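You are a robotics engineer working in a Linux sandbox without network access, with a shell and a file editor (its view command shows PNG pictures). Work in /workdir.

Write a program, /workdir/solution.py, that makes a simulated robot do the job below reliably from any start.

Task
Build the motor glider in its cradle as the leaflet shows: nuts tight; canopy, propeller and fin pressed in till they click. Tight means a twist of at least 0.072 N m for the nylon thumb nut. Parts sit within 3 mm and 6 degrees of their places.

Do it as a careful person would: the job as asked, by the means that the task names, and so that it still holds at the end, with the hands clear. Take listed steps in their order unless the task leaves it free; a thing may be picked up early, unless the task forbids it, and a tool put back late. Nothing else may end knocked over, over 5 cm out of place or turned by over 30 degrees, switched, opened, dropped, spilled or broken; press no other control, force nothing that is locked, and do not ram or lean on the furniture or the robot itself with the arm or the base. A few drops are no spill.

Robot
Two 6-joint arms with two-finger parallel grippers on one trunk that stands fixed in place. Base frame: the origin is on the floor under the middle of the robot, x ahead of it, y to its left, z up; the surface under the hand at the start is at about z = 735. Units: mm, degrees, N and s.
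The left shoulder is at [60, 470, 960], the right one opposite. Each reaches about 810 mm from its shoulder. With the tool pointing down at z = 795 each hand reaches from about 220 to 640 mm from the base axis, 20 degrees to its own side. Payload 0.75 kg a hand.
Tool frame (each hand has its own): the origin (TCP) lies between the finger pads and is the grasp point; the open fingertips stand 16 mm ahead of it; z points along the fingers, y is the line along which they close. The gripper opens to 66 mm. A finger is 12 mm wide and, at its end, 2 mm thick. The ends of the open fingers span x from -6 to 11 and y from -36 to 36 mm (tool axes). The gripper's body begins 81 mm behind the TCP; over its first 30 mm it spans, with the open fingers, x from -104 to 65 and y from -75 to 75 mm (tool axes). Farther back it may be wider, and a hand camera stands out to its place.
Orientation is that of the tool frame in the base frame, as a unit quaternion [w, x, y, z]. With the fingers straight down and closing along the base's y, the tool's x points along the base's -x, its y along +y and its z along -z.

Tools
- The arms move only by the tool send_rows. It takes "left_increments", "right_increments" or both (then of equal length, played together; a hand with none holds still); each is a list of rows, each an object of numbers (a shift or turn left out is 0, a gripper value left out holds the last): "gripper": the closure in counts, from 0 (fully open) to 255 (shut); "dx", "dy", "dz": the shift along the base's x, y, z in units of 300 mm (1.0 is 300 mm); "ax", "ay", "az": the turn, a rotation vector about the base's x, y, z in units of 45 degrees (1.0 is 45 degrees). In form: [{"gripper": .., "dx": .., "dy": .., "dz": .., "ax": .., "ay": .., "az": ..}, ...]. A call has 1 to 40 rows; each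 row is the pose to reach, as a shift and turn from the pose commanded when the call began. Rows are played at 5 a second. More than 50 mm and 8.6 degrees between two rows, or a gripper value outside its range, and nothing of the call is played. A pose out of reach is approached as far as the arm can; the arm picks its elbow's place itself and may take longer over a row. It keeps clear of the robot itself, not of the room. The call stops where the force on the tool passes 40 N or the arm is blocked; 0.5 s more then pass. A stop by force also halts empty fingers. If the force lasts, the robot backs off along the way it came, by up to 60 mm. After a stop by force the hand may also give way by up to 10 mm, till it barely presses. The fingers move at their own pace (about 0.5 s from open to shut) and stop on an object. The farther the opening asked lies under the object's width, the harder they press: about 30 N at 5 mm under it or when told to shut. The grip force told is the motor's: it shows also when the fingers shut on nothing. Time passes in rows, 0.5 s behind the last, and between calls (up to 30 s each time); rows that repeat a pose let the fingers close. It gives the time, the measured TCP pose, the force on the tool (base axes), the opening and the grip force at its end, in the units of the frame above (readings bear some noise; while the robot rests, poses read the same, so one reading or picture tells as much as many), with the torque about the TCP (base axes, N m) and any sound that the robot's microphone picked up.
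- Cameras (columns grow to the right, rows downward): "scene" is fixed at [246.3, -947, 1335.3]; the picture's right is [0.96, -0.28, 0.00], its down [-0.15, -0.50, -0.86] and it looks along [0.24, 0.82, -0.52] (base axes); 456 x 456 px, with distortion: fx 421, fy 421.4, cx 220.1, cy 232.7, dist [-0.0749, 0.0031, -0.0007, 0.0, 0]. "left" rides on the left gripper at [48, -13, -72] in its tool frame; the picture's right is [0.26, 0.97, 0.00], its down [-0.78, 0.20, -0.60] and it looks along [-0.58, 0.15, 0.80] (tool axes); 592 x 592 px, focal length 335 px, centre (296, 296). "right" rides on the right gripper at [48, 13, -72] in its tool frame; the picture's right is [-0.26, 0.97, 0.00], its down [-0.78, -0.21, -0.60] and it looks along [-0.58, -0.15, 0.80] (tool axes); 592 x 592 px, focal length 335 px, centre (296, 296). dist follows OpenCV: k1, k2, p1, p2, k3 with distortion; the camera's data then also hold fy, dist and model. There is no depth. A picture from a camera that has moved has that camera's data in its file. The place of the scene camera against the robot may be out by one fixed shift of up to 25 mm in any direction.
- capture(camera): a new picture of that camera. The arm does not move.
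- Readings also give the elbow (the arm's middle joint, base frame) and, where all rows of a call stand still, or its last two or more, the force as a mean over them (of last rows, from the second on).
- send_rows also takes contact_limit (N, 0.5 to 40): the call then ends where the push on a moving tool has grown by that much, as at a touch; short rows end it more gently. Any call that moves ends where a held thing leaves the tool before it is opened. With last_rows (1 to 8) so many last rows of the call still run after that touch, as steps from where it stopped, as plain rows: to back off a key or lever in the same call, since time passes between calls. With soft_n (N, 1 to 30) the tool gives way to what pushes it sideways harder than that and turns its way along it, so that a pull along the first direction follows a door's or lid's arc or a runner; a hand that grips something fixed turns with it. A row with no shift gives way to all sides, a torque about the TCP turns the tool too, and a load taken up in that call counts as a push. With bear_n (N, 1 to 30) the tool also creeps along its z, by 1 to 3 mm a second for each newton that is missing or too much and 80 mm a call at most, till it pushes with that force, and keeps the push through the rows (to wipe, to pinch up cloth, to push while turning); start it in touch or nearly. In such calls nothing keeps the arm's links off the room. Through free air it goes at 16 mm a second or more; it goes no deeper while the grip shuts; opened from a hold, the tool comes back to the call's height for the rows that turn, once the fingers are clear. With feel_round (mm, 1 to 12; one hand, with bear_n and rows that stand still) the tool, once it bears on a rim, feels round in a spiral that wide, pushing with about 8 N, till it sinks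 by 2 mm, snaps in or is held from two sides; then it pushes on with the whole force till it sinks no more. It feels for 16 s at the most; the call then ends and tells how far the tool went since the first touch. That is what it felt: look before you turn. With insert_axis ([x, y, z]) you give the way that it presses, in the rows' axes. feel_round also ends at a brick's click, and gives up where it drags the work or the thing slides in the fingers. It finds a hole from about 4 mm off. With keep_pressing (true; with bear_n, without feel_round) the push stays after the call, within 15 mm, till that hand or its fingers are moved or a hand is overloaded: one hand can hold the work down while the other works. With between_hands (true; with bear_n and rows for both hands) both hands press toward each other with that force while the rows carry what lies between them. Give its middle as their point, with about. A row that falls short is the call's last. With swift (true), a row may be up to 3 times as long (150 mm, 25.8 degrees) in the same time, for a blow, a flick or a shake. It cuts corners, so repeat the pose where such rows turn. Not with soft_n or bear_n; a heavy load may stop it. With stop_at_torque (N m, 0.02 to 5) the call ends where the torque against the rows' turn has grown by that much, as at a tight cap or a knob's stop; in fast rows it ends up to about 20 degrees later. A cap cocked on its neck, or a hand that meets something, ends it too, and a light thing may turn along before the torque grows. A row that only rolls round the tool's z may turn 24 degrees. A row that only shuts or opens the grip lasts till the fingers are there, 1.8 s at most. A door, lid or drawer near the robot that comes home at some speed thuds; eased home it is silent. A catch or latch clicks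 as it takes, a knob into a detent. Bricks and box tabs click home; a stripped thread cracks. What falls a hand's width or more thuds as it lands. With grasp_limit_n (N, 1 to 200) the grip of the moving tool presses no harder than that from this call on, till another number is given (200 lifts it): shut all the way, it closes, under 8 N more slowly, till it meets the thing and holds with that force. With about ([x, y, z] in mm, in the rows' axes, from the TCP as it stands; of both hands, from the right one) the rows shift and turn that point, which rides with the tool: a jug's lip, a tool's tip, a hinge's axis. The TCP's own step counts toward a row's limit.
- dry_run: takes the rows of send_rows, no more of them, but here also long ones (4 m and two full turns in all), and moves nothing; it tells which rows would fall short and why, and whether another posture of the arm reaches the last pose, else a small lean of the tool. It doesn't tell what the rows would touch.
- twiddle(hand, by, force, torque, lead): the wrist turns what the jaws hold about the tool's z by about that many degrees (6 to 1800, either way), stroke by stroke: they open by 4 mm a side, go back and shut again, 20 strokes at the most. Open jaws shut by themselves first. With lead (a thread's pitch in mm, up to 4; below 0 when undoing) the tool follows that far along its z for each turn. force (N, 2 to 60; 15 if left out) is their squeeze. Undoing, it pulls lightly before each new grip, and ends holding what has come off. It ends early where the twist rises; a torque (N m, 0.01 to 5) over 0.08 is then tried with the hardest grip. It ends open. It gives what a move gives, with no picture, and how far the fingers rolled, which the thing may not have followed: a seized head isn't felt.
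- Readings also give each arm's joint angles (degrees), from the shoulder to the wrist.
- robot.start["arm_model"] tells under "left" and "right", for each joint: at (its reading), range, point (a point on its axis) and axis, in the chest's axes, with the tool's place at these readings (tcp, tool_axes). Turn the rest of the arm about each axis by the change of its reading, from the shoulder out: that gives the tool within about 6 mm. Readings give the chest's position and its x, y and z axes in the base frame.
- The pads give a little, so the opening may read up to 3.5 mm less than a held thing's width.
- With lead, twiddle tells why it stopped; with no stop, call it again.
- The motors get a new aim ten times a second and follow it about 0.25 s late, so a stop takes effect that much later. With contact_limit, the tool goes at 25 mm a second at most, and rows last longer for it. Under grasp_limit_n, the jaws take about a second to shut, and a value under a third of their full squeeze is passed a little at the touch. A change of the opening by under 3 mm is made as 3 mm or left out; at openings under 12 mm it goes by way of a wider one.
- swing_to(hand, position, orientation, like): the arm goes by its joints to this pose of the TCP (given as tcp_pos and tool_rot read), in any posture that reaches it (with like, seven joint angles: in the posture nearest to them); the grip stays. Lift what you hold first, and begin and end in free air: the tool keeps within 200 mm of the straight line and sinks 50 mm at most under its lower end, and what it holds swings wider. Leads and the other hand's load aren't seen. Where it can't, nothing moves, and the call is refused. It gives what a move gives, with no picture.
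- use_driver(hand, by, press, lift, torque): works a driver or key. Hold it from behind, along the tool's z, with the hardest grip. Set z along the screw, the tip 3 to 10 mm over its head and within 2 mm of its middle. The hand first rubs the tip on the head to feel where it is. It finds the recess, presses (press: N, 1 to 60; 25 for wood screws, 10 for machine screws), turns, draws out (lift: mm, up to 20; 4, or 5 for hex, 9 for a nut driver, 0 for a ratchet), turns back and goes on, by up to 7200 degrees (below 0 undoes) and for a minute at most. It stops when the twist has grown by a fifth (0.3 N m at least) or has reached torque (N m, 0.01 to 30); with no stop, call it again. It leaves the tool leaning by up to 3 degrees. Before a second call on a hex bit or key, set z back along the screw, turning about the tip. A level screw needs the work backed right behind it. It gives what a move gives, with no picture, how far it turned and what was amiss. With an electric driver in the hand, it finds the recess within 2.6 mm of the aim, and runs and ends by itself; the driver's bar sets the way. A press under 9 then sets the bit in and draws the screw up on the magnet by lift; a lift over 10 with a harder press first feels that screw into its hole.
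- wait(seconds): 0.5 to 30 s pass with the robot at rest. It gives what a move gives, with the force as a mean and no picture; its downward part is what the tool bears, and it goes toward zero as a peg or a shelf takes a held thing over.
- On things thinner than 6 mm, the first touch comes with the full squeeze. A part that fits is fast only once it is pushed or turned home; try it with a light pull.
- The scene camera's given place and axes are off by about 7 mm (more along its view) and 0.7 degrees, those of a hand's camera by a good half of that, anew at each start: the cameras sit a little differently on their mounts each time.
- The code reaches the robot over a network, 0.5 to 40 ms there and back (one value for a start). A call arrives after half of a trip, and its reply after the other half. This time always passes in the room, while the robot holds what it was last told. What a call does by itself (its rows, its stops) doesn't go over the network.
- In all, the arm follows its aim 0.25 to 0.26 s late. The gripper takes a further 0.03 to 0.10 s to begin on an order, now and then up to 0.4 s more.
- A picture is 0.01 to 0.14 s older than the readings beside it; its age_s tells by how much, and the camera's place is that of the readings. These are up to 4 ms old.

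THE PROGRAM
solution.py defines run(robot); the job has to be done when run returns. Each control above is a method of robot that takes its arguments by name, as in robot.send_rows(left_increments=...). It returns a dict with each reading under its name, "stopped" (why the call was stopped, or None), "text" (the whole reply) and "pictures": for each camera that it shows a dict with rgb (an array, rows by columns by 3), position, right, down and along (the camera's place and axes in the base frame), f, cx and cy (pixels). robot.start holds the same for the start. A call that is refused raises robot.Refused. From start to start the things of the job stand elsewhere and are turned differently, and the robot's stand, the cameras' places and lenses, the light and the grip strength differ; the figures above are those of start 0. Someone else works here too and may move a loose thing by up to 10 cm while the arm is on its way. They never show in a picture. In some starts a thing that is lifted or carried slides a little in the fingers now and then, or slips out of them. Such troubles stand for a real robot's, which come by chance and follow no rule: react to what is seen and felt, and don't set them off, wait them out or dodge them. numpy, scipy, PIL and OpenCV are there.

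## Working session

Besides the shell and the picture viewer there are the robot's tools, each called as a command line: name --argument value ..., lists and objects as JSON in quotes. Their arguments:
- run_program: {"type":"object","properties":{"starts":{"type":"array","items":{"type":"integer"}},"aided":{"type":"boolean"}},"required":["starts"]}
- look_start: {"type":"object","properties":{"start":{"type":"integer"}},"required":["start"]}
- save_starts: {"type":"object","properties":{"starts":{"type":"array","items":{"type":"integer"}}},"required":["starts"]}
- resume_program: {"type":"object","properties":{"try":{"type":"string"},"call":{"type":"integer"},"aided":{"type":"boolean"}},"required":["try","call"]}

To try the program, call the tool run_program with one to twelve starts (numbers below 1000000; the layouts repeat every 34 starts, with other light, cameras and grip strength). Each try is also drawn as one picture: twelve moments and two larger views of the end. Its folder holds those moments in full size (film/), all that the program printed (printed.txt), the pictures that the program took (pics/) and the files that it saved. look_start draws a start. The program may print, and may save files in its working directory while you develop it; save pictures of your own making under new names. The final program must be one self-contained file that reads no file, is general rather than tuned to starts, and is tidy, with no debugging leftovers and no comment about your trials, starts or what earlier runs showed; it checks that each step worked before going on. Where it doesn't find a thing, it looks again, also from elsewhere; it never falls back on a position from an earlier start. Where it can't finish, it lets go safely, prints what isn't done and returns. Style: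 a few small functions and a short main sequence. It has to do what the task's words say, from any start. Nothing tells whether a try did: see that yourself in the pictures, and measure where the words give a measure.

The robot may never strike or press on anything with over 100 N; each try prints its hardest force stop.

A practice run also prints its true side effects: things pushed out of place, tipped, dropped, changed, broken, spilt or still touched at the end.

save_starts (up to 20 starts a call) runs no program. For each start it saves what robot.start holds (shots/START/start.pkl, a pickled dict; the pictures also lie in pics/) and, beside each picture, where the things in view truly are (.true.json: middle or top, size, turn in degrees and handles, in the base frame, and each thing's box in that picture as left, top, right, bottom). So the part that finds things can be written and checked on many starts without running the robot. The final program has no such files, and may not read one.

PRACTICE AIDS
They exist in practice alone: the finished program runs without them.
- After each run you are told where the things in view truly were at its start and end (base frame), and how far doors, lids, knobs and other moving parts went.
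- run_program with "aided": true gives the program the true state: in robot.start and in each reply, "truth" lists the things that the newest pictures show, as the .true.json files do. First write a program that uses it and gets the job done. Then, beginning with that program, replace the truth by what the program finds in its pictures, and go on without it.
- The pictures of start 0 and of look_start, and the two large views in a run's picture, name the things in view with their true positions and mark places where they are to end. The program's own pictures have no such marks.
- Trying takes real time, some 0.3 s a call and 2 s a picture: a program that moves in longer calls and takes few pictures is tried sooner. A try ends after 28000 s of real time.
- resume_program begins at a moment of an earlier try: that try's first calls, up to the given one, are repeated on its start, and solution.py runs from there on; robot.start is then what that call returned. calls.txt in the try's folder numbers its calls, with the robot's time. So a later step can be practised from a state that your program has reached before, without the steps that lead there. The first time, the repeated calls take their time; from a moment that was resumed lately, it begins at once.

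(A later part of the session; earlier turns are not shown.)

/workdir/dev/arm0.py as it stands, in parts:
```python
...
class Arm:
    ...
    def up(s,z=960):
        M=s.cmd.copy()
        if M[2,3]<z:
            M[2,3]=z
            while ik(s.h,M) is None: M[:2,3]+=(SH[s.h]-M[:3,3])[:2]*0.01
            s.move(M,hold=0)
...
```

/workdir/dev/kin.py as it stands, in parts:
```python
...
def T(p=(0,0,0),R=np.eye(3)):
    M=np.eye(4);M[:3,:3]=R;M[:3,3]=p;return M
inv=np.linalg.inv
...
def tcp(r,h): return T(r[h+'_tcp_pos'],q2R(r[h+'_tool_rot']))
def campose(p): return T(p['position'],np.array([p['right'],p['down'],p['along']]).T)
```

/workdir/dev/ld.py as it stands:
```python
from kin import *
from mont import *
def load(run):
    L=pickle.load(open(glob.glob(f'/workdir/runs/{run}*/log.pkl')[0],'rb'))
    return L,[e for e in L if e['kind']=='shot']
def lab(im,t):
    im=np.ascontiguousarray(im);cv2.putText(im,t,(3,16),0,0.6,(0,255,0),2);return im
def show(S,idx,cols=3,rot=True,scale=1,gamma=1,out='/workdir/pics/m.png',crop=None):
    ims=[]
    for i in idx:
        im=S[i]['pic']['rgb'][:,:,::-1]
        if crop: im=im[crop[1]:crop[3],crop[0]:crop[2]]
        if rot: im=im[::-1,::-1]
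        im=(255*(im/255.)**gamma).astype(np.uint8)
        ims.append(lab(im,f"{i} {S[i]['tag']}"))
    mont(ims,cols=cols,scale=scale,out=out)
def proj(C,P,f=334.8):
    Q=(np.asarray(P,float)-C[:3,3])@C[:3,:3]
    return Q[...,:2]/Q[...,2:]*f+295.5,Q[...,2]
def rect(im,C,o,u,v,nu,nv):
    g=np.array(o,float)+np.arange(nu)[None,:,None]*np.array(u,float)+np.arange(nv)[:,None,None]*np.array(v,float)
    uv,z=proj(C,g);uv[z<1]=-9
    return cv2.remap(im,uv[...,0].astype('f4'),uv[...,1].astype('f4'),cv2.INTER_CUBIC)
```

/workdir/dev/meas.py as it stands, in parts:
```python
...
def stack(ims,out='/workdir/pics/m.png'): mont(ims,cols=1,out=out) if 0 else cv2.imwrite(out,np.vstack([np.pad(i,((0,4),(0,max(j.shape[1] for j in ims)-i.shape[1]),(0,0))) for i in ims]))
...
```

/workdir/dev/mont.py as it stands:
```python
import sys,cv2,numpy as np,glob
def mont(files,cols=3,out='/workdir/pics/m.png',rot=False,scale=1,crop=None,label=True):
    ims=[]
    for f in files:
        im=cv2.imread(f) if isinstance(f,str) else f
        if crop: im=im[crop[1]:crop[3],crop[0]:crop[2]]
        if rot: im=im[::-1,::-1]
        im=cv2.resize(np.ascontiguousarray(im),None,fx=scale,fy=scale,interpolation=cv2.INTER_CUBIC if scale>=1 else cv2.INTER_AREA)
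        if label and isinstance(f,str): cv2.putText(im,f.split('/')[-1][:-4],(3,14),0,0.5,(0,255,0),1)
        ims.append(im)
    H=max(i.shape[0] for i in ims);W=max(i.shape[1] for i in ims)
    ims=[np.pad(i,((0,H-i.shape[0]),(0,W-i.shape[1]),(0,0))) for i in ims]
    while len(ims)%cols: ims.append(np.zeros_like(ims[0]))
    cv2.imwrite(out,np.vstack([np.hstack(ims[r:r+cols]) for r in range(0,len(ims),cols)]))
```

```bash
mkdir -p /workdir/src; cd /workdir/src; cat > a_geom.py <<'E'
"""Builds the motor glider in its cradle.

All places are in the board's frame: the origin is the middle of the board's top, x points away from the robot, y toward
the glider's nose and z up. Units are mm, degrees and N. The hand cameras find their own place from the board's grid,
which calibrates each arm as it works; parts are measured by fitting their outlines to the pictures.
"""
import itertools

import cv2
import numpy as np
from numpy.linalg import inv, norm
from scipy.spatial import ConvexHull

X, Y, Z = np.eye(3)


class Trouble(Exception):
    """A step did not work out."""


# ---------------------------------------------------------------- geometry

def rot(vector):
    """Rotation matrix of a rotation vector in degrees."""
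    return cv2.Rodrigues(np.radians(np.asarray(vector, float)))[0]


def rotvec(matrix):
    return np.degrees(cv2.Rodrigues(np.ascontiguousarray(matrix[:3, :3]))[0].ravel())


def pose(place=(0, 0, 0), turn=(0, 0, 0)):
    """4 x 4 pose from a place and a rotation vector or matrix."""
    result = np.eye(4)
    result[:3, :3] = turn if np.ndim(turn) == 2 else rot(turn)
    result[:3, 3] = place
    return result


def apply(frame, points):
    return np.asarray(points, float) @ frame[:3, :3].T + frame[:3, 3]


def moved(frame, step, about=None):
    """The frame shifted by step[:3] and turned by step[3:] (if given) about a point, both in the outer axes."""
    about = frame[:3, 3] if about is None else np.asarray(about, float)
    turn = rot(step[3:]) if len(step) > 3 else np.eye(3)
    return pose(about + step[:3] + turn @ (frame[:3, 3] - about), turn @ frame[:3, :3])


def between(start, end, about=None):
    """The step with which moved() takes start to end."""
    about = start[:3, 3] if about is None else np.asarray(about, float)
    change = end @ inv(start)
    return np.r_[apply(change, about) - about, rotvec(change)]


def unit(vectors):
    return vectors / np.maximum(norm(vectors, axis=-1, keepdims=True), 1e-12)


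def heading(frame):
    return np.degrees(np.arctan2(frame[1, 0], frame[0, 0]))


def angle(a, b):
    return np.degrees(np.arccos(np.clip(unit(a) @ unit(b), -1, 1)))


class Solid:
    """A convex body. Its tint tells how its colour stands out from what is round it (None: its outline isn't used)."""

    def __init__(self, points, tint=None):
        hull = ConvexHull(np.asarray(points, float))
        normals = hull.equations[:, :3]
        pairs = [(i, j) for i, row in enumerate(hull.neighbors) for j in row if j > i and normals[i] @ normals[j] < 0.999999]
        self.tint = tint
        self.points = hull.points[hull.vertices]
        self.faces = hull.points[hull.simplices]
        self.planes = np.unique(hull.equations.round(5), axis=0)
        self.ends = np.array([hull.points[np.intersect1d(*hull.simplices[list(pair)])] for pair in pairs])
        self.sides = normals[np.array(pairs)]
        self.middle = (self.points.min(0) + self.points.max(0)) / 2
        self.radius = norm(self.points - self.middle, axis=1).max()

    def hit(self, eye, rays):
        """How far along each unit ray from the eye the body begins (inf where the ray misses it)."""
        result = np.full(len(rays), np.inf)
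        near = norm(np.cross(rays, self.middle - eye), axis=1) < self.radius
        slope = rays[near] @ self.planes[:, :3].T + 1e-12
        reach = -(self.planes[:, :3] @ eye + self.planes[:, 3]) / slope
        enter, leave = np.where(slope < 0, reach, 0).max(1), np.where(slope > 0, reach, np.inf).min(1)
        result[near] = np.where(enter < leave, enter, np.inf)
        return result

    def distance(self, points):
        """A lower bound of each point's distance from the body, negative inside."""
        return (points @ self.planes[:, :3].T + self.planes[:, 3]).max(1)

    def outline(self, eye):
        """The edges that bound the body as seen from the eye, each running with the body on its left."""
        facing = np.einsum('ijk,ik->ij', self.sides, eye - self.ends[:, 0]) > 0
        ends = self.ends[facing[:, 0] != facing[:, 1]]
        left = np.cross(ends[:, 1] - ends[:, 0], self.points.mean(0) - ends[:, 0])
        return np.where((np.sum(left * (eye - ends[:, 0]), 1) > 0)[:, None, None], ends, ends[:, ::-1])


class Mark:
    """A flat patch or opening on a surface; its corners run anticlockwise as seen from outside."""

    def __init__(self, corners, tint, sides=None):
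        corners = np.asarray(corners, float)
        self.tint = tint
        self.normal = unit(np.cross(corners, np.roll(corners, -1, 0)).sum(0))
        self.ends = np.stack([corners, np.roll(corners, -1, 0)], 1)[slice(None) if sides is None else list(sides)]

    def outline(self, eye):
        return self.ends[unit(eye - self.ends.mean(1)) @ self.normal > 0.15]


class Shape:
    """Solids and marks in one frame, with points spread over the solids for clearance checks."""

    def __init__(self, solids, marks=()):
        self.solids, self.marks = list(solids), list(marks)
        self.points = np.vstack([solid.points for solid in self.solids])
        self._cloud = None

    @property
    def cloud(self):
        if self._cloud is None:
            patches = []
            for face in np.vstack([solid.faces for solid in self.solids]):
                count = int(norm(face - np.roll(face, 1, 0), axis=1).max() / 3) + 1
                a, b = np.triu_indices(count + 1)
                patches.append(np.c_[a, b - a, count - b] @ face / count)
            points = np.vstack(patches)
            self._cloud = points[np.unique((points / 3).round(), axis=0, return_index=True)[1]]
        return self._cloud


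def corners(xs, ys, zs):
    return np.array(list(itertools.product(xs, ys, zs)), float)


def bevelled(length, width, height, bevel):
    """Corners of a box that stands on the origin, with its edges cut back."""
    half = np.array([length, width, height]) / 2
    return np.vstack([corners(*[(-s, s) for s in half - bevel * (1 - axis)]) for axis in np.eye(3)]) + half * Z


def ring(radius, x, y, z, count=20):
    turns = np.arange(count) * 2 * np.pi / count
    return np.c_[x + radius * np.cos(turns), y + radius * np.sin(turns), np.full(count, z)]


def rectangle(x, y, z, size_x, size_y):
    return np.array([(-1, -1, 0), (1, -1, 0), (1, 1, 0), (-1, 1, 0)]) * (size_x / 2, size_y / 2, 0) + (x, y, z)


def mirrored(points, axis):
    points = np.asarray(points, float)
    return np.vstack([points, points * (1 - 2 * axis)])
E
cat > c_view.py <<'E'
from a_geom import *  #DEV


# ---------------------------------------------------------------- pictures

class View:
    """A picture with the pose of its camera and the things that may hide others in it."""

    def __init__(self, picture, camera):
        self.rgb = cv2.GaussianBlur(picture['rgb'].astype('f4'), (0, 0), 0.7)
        self.focal, self.centre = picture['f'], np.array([picture['cx'], picture['cy']]) - 0.5
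        self.size = self.rgb.shape[0]
        self.camera = camera

    def project(self, points):
        local = apply(inv(self.camera), points)
        return local[..., :2] / np.maximum(local[..., 2:], 1.0) * self.focal + self.centre

    def rays(self, pixels):
        return unit(np.c_[(pixels - self.centre) / self.focal, np.ones(len(pixels))]) @ self.camera[:3, :3].T

    def on_level(self, pixels, height):
        rays = self.rays(np.atleast_2d(pixels))
        return self.camera[:3, 3] + rays * ((height - self.camera[2, 3]) / np.minimum(rays[:, 2:], -1e-3))

    def inside(self, pixels, margin):
        return np.all((pixels > margin) & (pixels < self.size - 1 - margin), -1)

    def colours(self, pixels):
        return cv2.remap(self.rgb, pixels.astype('f4'), None, cv2.INTER_LINEAR, borderMode=cv2.BORDER_REPLICATE)

    def depths(self, pixels, shape, frame):
        """For each solid of the shape, how far away it is behind each pixel."""
        eye, rays = apply(inv(frame), self.camera[:3, 3]), self.rays(pixels) @ frame[:3, :3]
        return np.array([solid.hit(eye, rays) for solid in shape.solids])

    def across(self, points, tangents):
        """Pixels of edge points, and the unit steps in the picture that lead outward across the edge."""
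        pixels = self.project(points)
        along = unit(self.project(points + 0.1 * tangents) - pixels)
        return pixels, np.c_[-along[:, 1], along[:, 0]]

    def samples(self, shape, frame, others, spacing=4.0):
        """Points on the shape's edges that are in plain sight, in its own frame, with their tangents and tints."""
        eye, found = apply(inv(frame), self.camera[:3, 3]), [np.zeros((0, 11))]
        for index, item in enumerate(shape.solids + shape.marks):
            for a, b in item.outline(eye) if item.tint is not None else ():
                count = int(min(norm(np.subtract(*self.project(apply(frame, (a, b))))) / spacing + 0.6, 150))
                shares = (np.arange(count)[:, None] + 0.5) / max(count, 1)
                found.append(np.c_[a + shares * (b - a), np.tile(np.r_[unit(b - a), item.tint, index, norm(b - a)], (count, 1))])
        found = np.vstack(found)
        found = found[self.inside(self.project(apply(frame, found[:, :3])), 4) & (apply(inv(self.camera) @ frame, found[:, :3])[:, 2] > 5)]
        pixels, outward = self.across(apply(frame, found[:, :3]), found[:, 3:6] @ frame[:3, :3].T)
        away, owner = norm(found[:, :3] - eye, axis=1), found[:, 9].astype(int)
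        keep = self.depths(pixels, shape, frame).min(0) > away - 1.5
        beyond = self.depths(pixels + 2 * outward, shape, frame)
        for index, solid in enumerate(shape.solids):
            alike = [i for i, other in enumerate(shape.solids) if other.tint == solid.tint or other.tint is None]
            keep &= (owner != index) | np.isinf(beyond[alike].min(0))
        for (other, place), side in itertools.product(others, (-3, 3)):
            keep &= self.depths(pixels + side * outward, other, place).min(0) > away - 0.5
        return found[keep, :3], found[keep, 3:6], found[keep, 6:9]

    def edges(self, pixels, outward, tints, reach):
        """Along each outward step, where the best edge of the right tint lies (nan where there is none)."""
        steps, along = np.arange(-reach - 3, reach + 3.1, 0.5), outward[:, ::-1] * (1, -1)
        lines = pixels[:, None] + steps[:, None] * outward[:, None]
        colours = sum(self.colours(lines + side * along[:, None]) for side in (-1.2, 0, 1.2)) / 3
        logs = np.log(colours + 12)
        contrast = np.einsum('ijk,ik->ij', logs[:, 2:-10] - logs[:, 10:-2], tints)
        slope = norm(colours[:, 6:-4] - colours[:, 4:-6], axis=2)
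        before, here, after = slope[:, :-2], slope[:, 1:-1], slope[:, 2:]
        offsets = steps[6:-6]
        score = np.where((here >= before) & (here > after) & (here > 4) & (contrast > 0.1), np.minimum(contrast, 0.7), 0)
        score *= np.exp(-(offsets / reach) ** 2)
        rows, best = np.arange(len(pixels)), score.argmax(1)
        before, here, after = before[rows, best], here[rows, best], after[rows, best]
        exact = offsets[best] + 0.25 * (after - before) / np.maximum(2 * here - before - after, 1e-6)
        return np.where(score[rows, best] > 0, exact, np.nan)

    def fit(self, shape, frame, spread, others=(), reaches=(8, 4, 2), about=None):
        """Moves a shape from a guessed pose until its edges lie on the picture's.

        spread is the guess's covariance for a step about the given point. Returns the pose, its covariance, the number
        of edge points that agree and the number that should be in sight.
        """
        about, guess = frame[:3, 3] if about is None else about, frame
        prior = weight = inv(spread)
        agree = np.zeros(0, bool)
        for reach in reaches:
            points, tangents, tints = self.samples(shape, frame, others)
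            if len(points) < 6:
                return guess, spread, 0, len(points)
            pixels, outward = self.across(apply(frame, points), tangents @ frame[:3, :3].T)
            offsets = self.edges(pixels, outward, tints, reach)
            seen = np.isfinite(offsets)
            targets = pixels + outward * np.nan_to_num(offsets)[:, None]
            for scale in np.maximum(reach * np.array([1, 0.5, 0.35, 0.25]), 0.6):
                world, done = apply(frame, points), between(guess, frame, about)
                pixels, local = self.project(world), apply(inv(self.camera), world)
                miss = np.sum((pixels - targets) * outward, 1)
                pull = np.c_[outward, -np.sum(outward * local[:, :2], 1) / local[:, 2]] * self.focal / local[:, 2:] @ self.camera[:3, :3].T
                slopes = np.c_[pull, np.radians(np.cross(world - about - done[:3], pull))]
                trust = seen / (1 + (miss / scale) ** 2) ** 2 / max(reach / 2, 1) ** 2
                weight = slopes.T @ (slopes * trust[:, None]) + prior
                frame = moved(frame, -np.linalg.solve(weight, slopes.T @ (trust * miss) + prior @ done), about + done[:3])
            agree = seen & (np.abs(miss) < 1.2)
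        return frame, inv(weight), int(agree.sum()), len(agree)
E
cat > /workdir/dev/dv.py <<'E'
import sys;sys.path[:0]=['/workdir/src','/workdir/dev']
import pickle,glob,time,json
from c_view import *
from mont import mont
np.set_printoptions(precision=2,suppress=True,linewidth=170)
def lab(im,t,y=16):
    im=np.ascontiguousarray(im);cv2.putText(im,t,(3,y),0,0.5,(0,255,0),1);return im
def sd(*a): return np.diag(np.array(a,float)**2)
def draw(v,items,others=(),sc=2,gam=0.7,box=None,size=None,pad=25,reach=3):
    S=[]
    for sh,fr in items:
        p,t,ti=v.samples(sh,fr,[o for o in list(others)+list(items) if o[0] is not sh])
        if len(p)==0: continue
        px,o=v.across(apply(fr,p),t@fr[:3,:3].T);S.append((px,o,v.edges(px,o,ti,reach)))
    if box is None:
        if size and S:
            a=np.vstack([s[0] for s in S]);c=(a.min(0)+a.max(0))/2;w=min(int((a.max(0)-a.min(0)).max()+2*pad),592);x0,y0=np.clip(c-w/2,0,592-w).astype(int);box=(x0,y0,w,w)
        else: box=(0,0,592,592)
    x0,y0,w,h=box
    if size: sc=size/w
    im=cv2.resize(v.rgb[y0:y0+h,x0:x0+w,::-1],(int(round(w*sc)),int(round(h*sc))),interpolation=cv2.INTER_CUBIC);im=(255*(np.clip(im,0,255)/255)**gam).astype('u1')
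    f=lambda p:tuple(int(round(16*((a-b+.5)*sc-.5))) for a,b in zip(p,(x0,y0)))
    for px,o,e in S:
        for a,b,c in zip(px,o,e):
            cv2.circle(im,f(a),16,(0,0,255) if np.isnan(c) else (0,255,0) if abs(c)<1 else (0,255,255),-1,cv2.LINE_AA,4)
    return im
def calib(make,p0,obs,prior,reaches=(6,4,3,2,2),verbose=True):
    """make(p, ob)->Shape; obs: list of dict(v, key, others); poses: shared dict in each ob['poses'][key]=(frame, guess, spread)"""
    names=list(p0);p=np.array([p0[k] for k in names],float);pp=p.copy();pr=np.array([1/prior.get(k,prior['*'])**2 for k in names])
    P=obs[0]['poses'];keys=list(P);n=len(p)
    for reach in reaches:
        H=np.zeros((n+6*len(keys),)*2);b=np.zeros(len(H));allr=[];cache={}
        def shapes(ob):
            k=ob.get('sk')
            if k not in cache: cache[k]=[make(dict(zip(names,p+d)),ob) for d in np.vstack([np.zeros(n),0.02*np.eye(n)])]
            return cache[k]
        for ob in obs:
            v=ob['v'];fr=P[ob['key']][0];sh=shapes(ob);pts,tan,ti=v.samples(sh[0],fr,ob.get('others',()))
            if 'sel' in ob: k=ob['sel'](pts);pts,tan,ti=pts[k],tan[k],ti[k]
            if len(pts)<6: continue
            W=apply(fr,pts);px,o=v.across(W,tan@fr[:3,:3].T);e=v.edges(px,o,ti,reach);ok=np.isfinite(e);r=-np.nan_to_num(e)
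            loc=apply(inv(v.camera),W);pull=np.c_[o,-np.sum(o*loc[:,:2],1)/loc[:,2]]*v.focal/loc[:,2:]@v.camera[:3,:3].T
            J=np.zeros((len(r),len(H)));i=n+6*keys.index(ob['key']);J[:,i:i+6]=np.c_[pull,np.radians(np.cross(W-fr[:3,3],pull))]
            for j in range(n):
                E=np.vstack([it.ends for it in sh[j+1].solids+sh[j+1].marks if it.tint is not None]);d=E[:,1]-E[:,0]
                t=np.clip(np.einsum('ijk,jk->ij',pts[:,None]-E[:,0],d)/np.maximum((d*d).sum(1),1e-9),0,1);Q=E[:,0]+t[...,None]*d-pts[:,None]
                Q=Q[np.arange(len(pts)),norm(Q,axis=2).argmin(1)];Q[norm(Q,axis=1)>0.2]=0;J[:,j]=np.sum((Q@fr[:3,:3].T)*pull,1)/0.02
            w=ok/(1+(r/max(reach/2,.7))**2)**2;H+=J.T@(J*w[:,None]);b+=J.T@(w*r);allr.append(np.where(ok,r,np.nan))
        H[:n,:n]+=np.diag(pr);b[:n]+=pr*(p-pp)
        for i,k in enumerate(keys):
            s=slice(n+6*i,n+6*i+6);A=inv(P[k][2]);H[s,s]+=A;b[s]+=A@between(P[k][1],P[k][0])
        x=-np.linalg.solve(H,b);p+=x[:n]
        for i,k in enumerate(keys): P[k][0]=moved(P[k][0],x[n+6*i:n+6*i+6])
        allr=np.concatenate(allr)
    if verbose:
        print('n',len(allr),'found %.2f good %.2f mad %.2f'%(np.isfinite(allr).mean(),np.mean(np.abs(allr)<1),np.nanmedian(np.abs(allr))))
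        print(' '.join('%s=%.2f(%.2f)'%(k,a,s) for k,a,s in zip(names,p,np.sqrt(np.diag(inv(H))))))
    return dict(zip(names,p))
E
cat > /workdir/dev/cal_f.py <<'E'
from dv import *
import ld,kin
DARK=(-.33,-.33,-.33)
L,S=ld.load('006')
def make(p,ob):
    g=ob['sk']/2
    pts=[(5+s*w,y,z) for s in(-1,1) for w,y,z in((p['w0'],p['y0'],16),(p['w0'],p['y0']+p['t0'],16),(p['w1'],p['y1'],-37),(p['w1'],p['y2'],-37))]
    return Shape([Solid((np.array(pts)+(0,g,0))*(1,s,1),DARK) for s in(-1,1)])
poses={};obs=[]
sel=lambda p:(p[:,2]>-20)|((p[:,0]<5)&(p[:,2]>-36))
p0=dict(w0=4.7,y0=0,t0=.5,w1=20,y1=4.5,y2=17)
def add(key,pic,r,h):
    Xc=inv(kin.tcp(r,h))@kin.campose(pic);gap=r[h+'_finger_gap'];v=View(pic,Xc if key not in poses else poses[key][3])
    ob=dict(v=v,key=key,sk=gap,sel=sel,poses=poses);obs.append(ob)
    if key not in poses:
        sh=make(p0,ob);best=None
        for dx,dy in itertools.product((-4,0,4),repeat=2):
            f=v.fit(sh,pose((dx,dy,0)),sd(4,4,4,.6,.6,.6),reaches=(14,8,4,3))
            if best is None or f[2]>best[2]: best=f
        poses[key]=[best[0],pose(),sd(4,4,4,.5,.5,.5),Xc];print(key,best[2:],best[0][:3,3],end=' | ')
for i in (11,10,9,8,7,17,16,15,14,13): add(S[i]['h'],S[i]['pic'],S[i]['r'],S[i]['h'])
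for k in range(1,16):
    st=pickle.load(open(f'../shots/{k}/start.pkl','rb'))
    for h in('left','right'): add((k,h),st['pictures'][h],st,h)
p=calib(make,p0,obs,{'*':3},reaches=(10,8,6,4,3,2,2))
A=np.array([between(pose(),v[0]) for v in poses.values()]);print(A.mean(0),A.std(0),A[:2])
mont([draw(ob['v'],[(make(p,ob),poses[ob['key']][0])],sc=.9,gam=.5) for ob in [obs[i] for i in(0,4,5,9,12,15)]],cols=3)
E
cd /workdir/dev; time python cal_f.py
```

```text
right (103, 297) [1.45 5.79 2.99] | left (227, 314) [ 1.85 -2.47 -4.49] | (1, 'left') (208, 293) [-4.21 -4.39  5.02] | (1, 'right') (219, 312) [ 2.78 -3.13 -0.48] | (2, 'left') (206, 295) [-3.65 -4.2   4.85] | (2, 'right') (234, 310) [ 1.59  3.55 -3.59] | (3, 'left') (213, 297) [-2.61 -5.08  3.78] | (3, 'right') (221, 297) [-1.06  4.05  3.16] | (4, 'left') (220, 307) [-4.38 -2.15 -1.6 ] | (4, 'right') (225, 311) [ 1.28 -3.93  1.11] | (5, 'left') (217, 304) [ 1.87 -4.75  0.97] | (5, 'right') (215, 299) [-1.66  2.97  1.42] | (6, 'left') (223, 310) [-4.72 -4.16 -3.37] | (6, 'right') (237, 312) [-2.69  0.53 -5.1 ] | (7, 'left') (226, 314) [ 3.12  0.52 -4.47] | (7, 'right') (236, 306) [2.42 4.06 0.11] | (8, 'left') (222, 301) [-6.05 -2.19  0.82] | (8, 'right') (219, 301) [-2.8   2.06  0.58] | (9, 'left') (203, 311) [-4.22  2.85 -1.99] | (9, 'right') (231, 308) [ 2.64  0.19 -2.48] | (10, 'left') (164, 315) [-6.29  4.71 -0.35] | (10, 'right') (231, 307) [-2.92  5.   -1.53] | (11, 'left') (236, 307) [ 2.13 -4.27 -0.42] | (11, 'right') (221, 300) [-1.85 -0.18  0.99] | (12, 'left') (220, 311) [-0.6   1.34  0.4 ] | (12, 'right') (248, 320) [ 5.29  3.4  -6.81] | (13, 'left') (220, 303) [-3.74 -3.09  0.1 ] | (13, 'right') (244, 308) [ 2.35 -3.78 -3.03] | (14, 'left') (110, 313) [-5.78  6.05  0.67] | (14, 'right') (222, 303) [-4.23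  5.6   0.38] | (15, 'left') (225, 300) [-2.95 -3.27  2.01] | (15, 'right') (237, 306) [-2.34 -1.98 -4.37] | n 8031 found 0.88 good 0.82 mad 0.14
w0=5.22(0.03) y0=1.39(0.05) t0=0.92(0.12) w1=18.59(0.07) y1=3.94(0.06) y2=18.13(0.26)
[-2.54  0.07  1.76 -0.05  0.43 -0.  ] [3.19 3.73 2.95 0.86 0.31 1.08] [[ 1.15  6.2   5.17  0.3   0.44 -0.15]
 [ 0.41 -1.25 -1.24 -0.09  0.34 -0.2 ]]
real	0m6.729s
user	0m8.218s
sys	0m0.322s
```

View /workdir/pics/m.png

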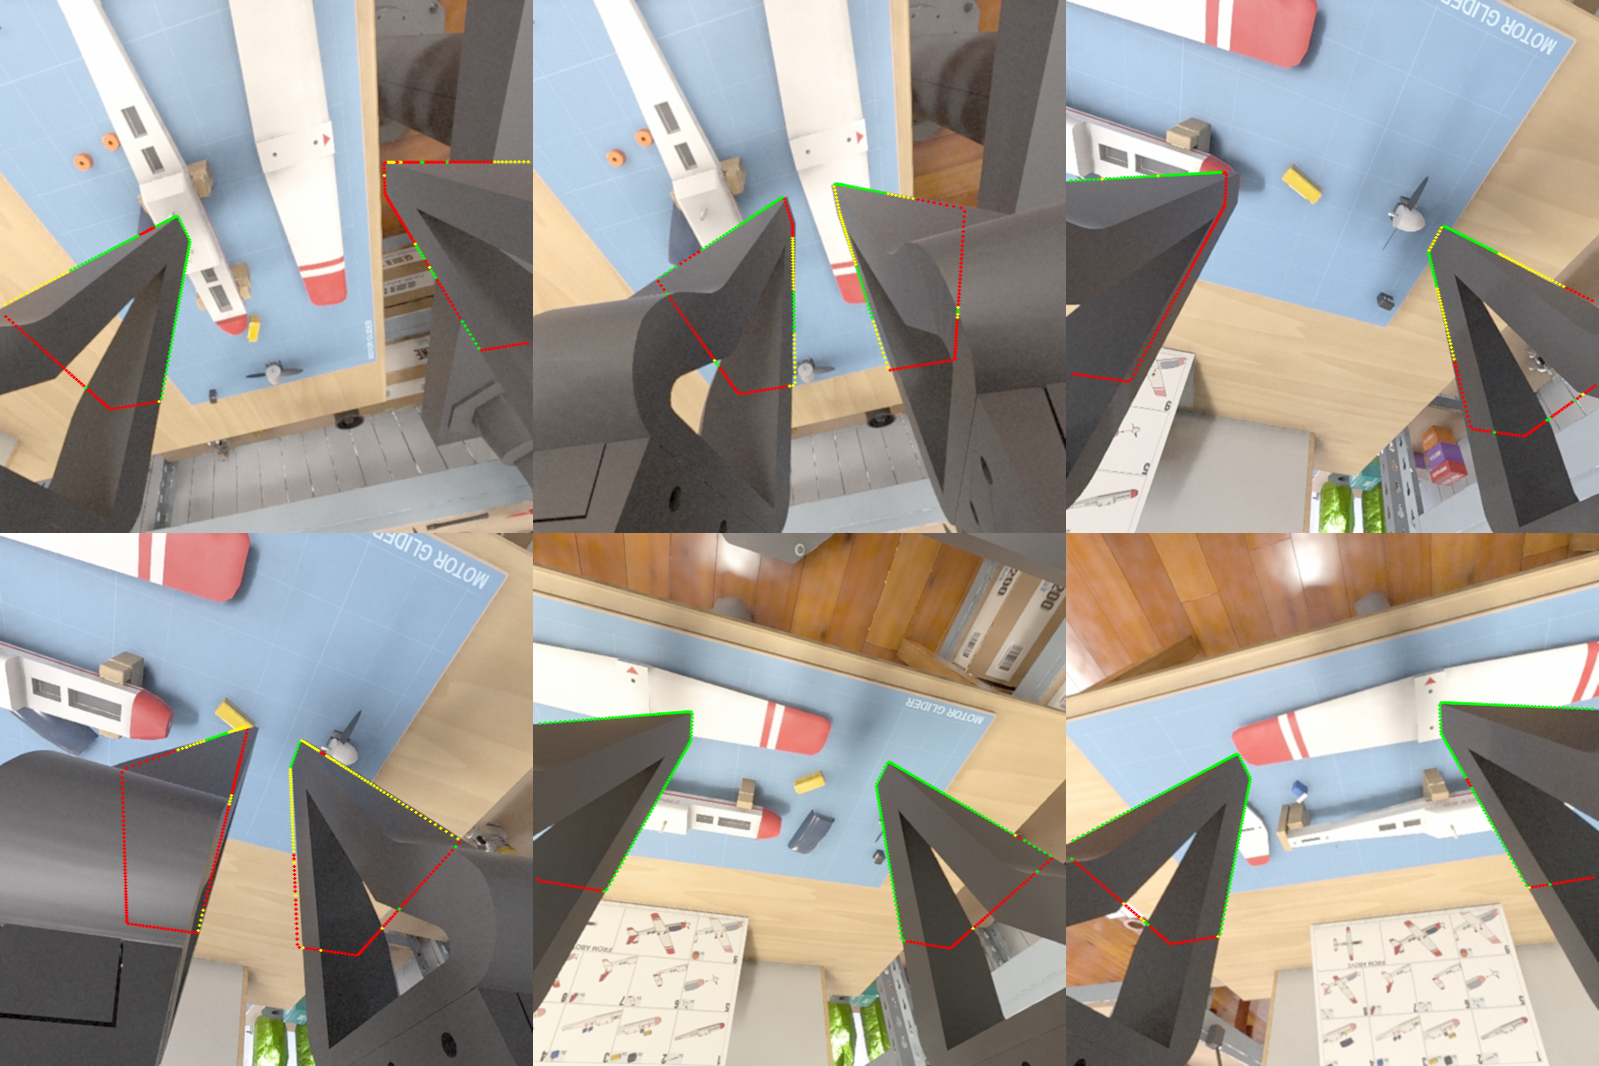

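```bash
cd /workdir/dev; python - <<'E'
s=open('cal_f.py').read()
s=s.replace("for k in range(1,16):","for k in range(1,int(sys.argv[1])):").replace("p0=dict(w0=4.7,y0=0,t0=.5,w1=20,y1=4.5,y2=17)","p0=dict(w0=5,y0=0,t0=.9,w1=18.6,y1=3,y2=17,dx=0,dz=0)").replace("(np.array(pts)+(0,g,0))","(np.array(pts)+(s*p['dx'],g,s*p['dz']))").replace("(0,4,5,9,12,15)","(0,2,4,5,7,9)").replace("(10,8,6,4,3,2,2)","(14,12,10,10,8,8,6,4,3,2,2)")
open('cal_f.py','w').write(s)
E
python cal_f.py 1
```

```text
right (133, 300) [2.84 6.43 1.4 ] | left (217, 301) [0.09 0.46 1.58] | n 2095 found 0.87 good 0.86 mad 0.18
w0=5.03(0.05) y0=0.14(0.04) t0=2.00(0.15) w1=19.39(0.09) y1=4.87(0.05) y2=24.14(0.38) dx=-0.07(0.06) dz=0.16(0.10)
[ 0.55  3.61  1.77 -0.23  3.55  0.17] [1.43 2.8  0.12 0.07 0.06 0.4 ] [[ 1.98  6.42  1.65 -0.3   3.61 -0.24]
 [-0.88  0.81  1.89 -0.16  3.49  0.57]]
```

View /workdir/pics/m.png

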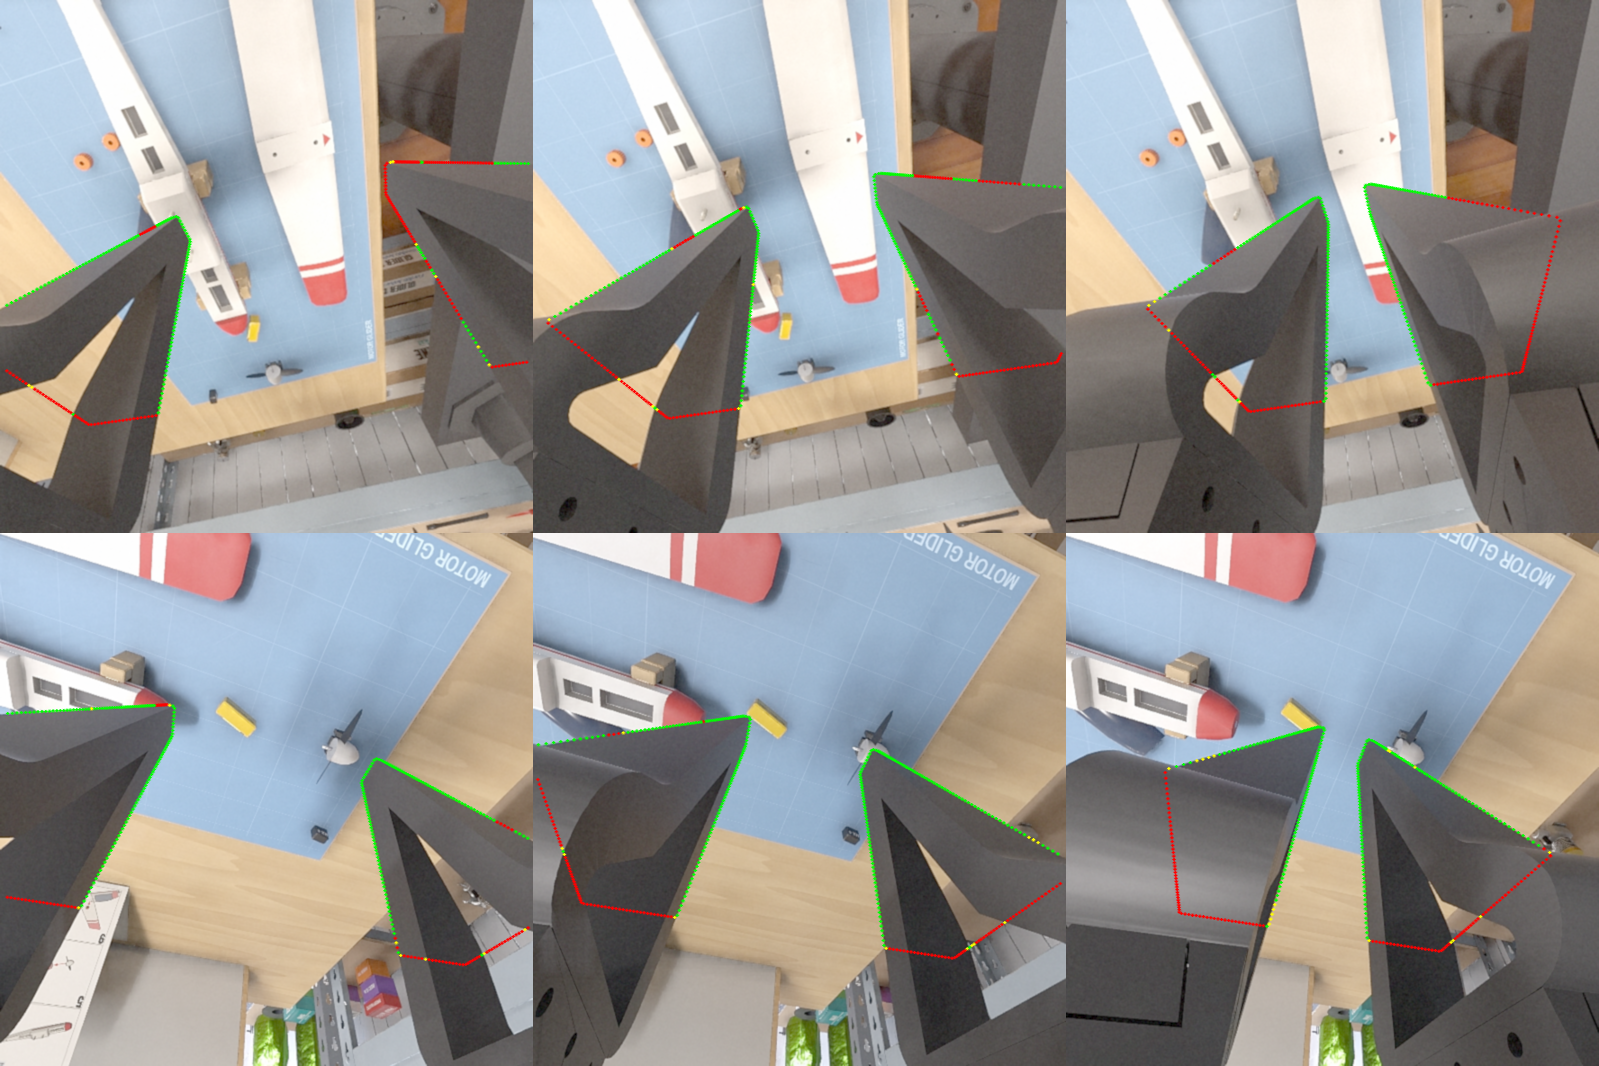

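```bash
cd /workdir/dev; python - <<'E'
s=open('cal_f.py').read()
a=s.index("def make");b=s.index("poses={}")
s=s[:a]+'''def fpts(p):
    pts=[(s*w,y,z) for s in(-1,1) for w,y,z in((p['w0'],p['y0'],0),(p['w0'],p['y0']+p['t0'],0),(p['w1'],p['y1'],-53),(p['w1'],p['y2'],-53))]
    return apply(pose((p['cx'],0,p['cz']),(0,p['tilt'],0)),pts)
def make(p,ob):
    return Shape([Solid((fpts(p)+(0,ob['sk']/2,0))*(1,s,1),DARK) for s in(-1,1)])
'''+s[b:]
s=s.replace("p0=dict(w0=5,y0=0,t0=.9,w1=18.6,y1=3,y2=17,dx=0,dz=0)","p0=dict(w0=5,y0=0.1,t0=2,w1=19.4,y1=4.87,y2=24,cx=5,cz=16,tilt=4)").replace("(0,2,4,5,7,9)","(0,4,9,12,17,28)").replace("(14,12,10,10,8,8,6,4,3,2,2)","(6,4,3,2,2,2)").replace("print(key,best[2:],best[0][:3,3],end=' | ')","print(best[2],end=' ')").replace("(p[:,2]>-20)|((p[:,0]<5)&(p[:,2]>-36))","(p[:,2]>-15)|((p[:,0]<5)&(p[:,2]>-33))")
s+="\nprint(fpts(p));print(np.abs(A).max(0))"
open('cal_f.py','w').write(s)
E
python cal_f.py 34
```

```text
144 226 233 244 195 238 236 242 250 242 222 249 224 244 258 252 229 232 232 257 218 234 255 241 245 248 237 247 93 232 248 240 259 240 222 239 240 237 248 246 232 237 231 244 234 250 236 241 243 244 250 250 254 250 251 251 234 242 247 241 235 257 241 236 232 246 236 234 n 15906 found 0.95 good 0.93 mad 0.09
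w0=5.01(0.02) y0=0.04(0.03) t0=1.54(0.07) w1=19.61(0.06) y1=5.01(0.05) y2=25.17(0.32) cx=4.23(0.48) cz=14.63(0.49) tilt=4.06(0.12)
[-0.04 -0.09 -0.03 -0.07  0.   -0.11] [2.84 3.29 2.62 0.41 0.26 0.9 ] [[ 4.06  6.4   2.24 -0.41  0.23 -0.26]
 [ 1.15  0.81  2.61  0.06  0.11  0.68]]
[[ -0.77   0.04  14.99]
 [ -0.77   1.58  14.99]
 [-19.08   5.01 -36.85]
 [-19.08  25.17 -36.85]
 [  9.22   0.04  14.28]
 [  9.22   1.58  14.28]
 [ 20.03   5.01 -39.62]
 [ 20.03  25.17 -39.62]]
[7.68 6.76 5.45 1.2  0.58 2.27]
```

```bash
cd /workdir/dev
python -c "
from ld import *
L,S=load('006')
show(S,[18,20,21,23,24,25],cols=3,scale=0.9)
show(S,[47,50,52,53,54,56],cols=3,scale=0.9,out='/workdir/pics/m2.png')
"
```

```text
(no output)
```

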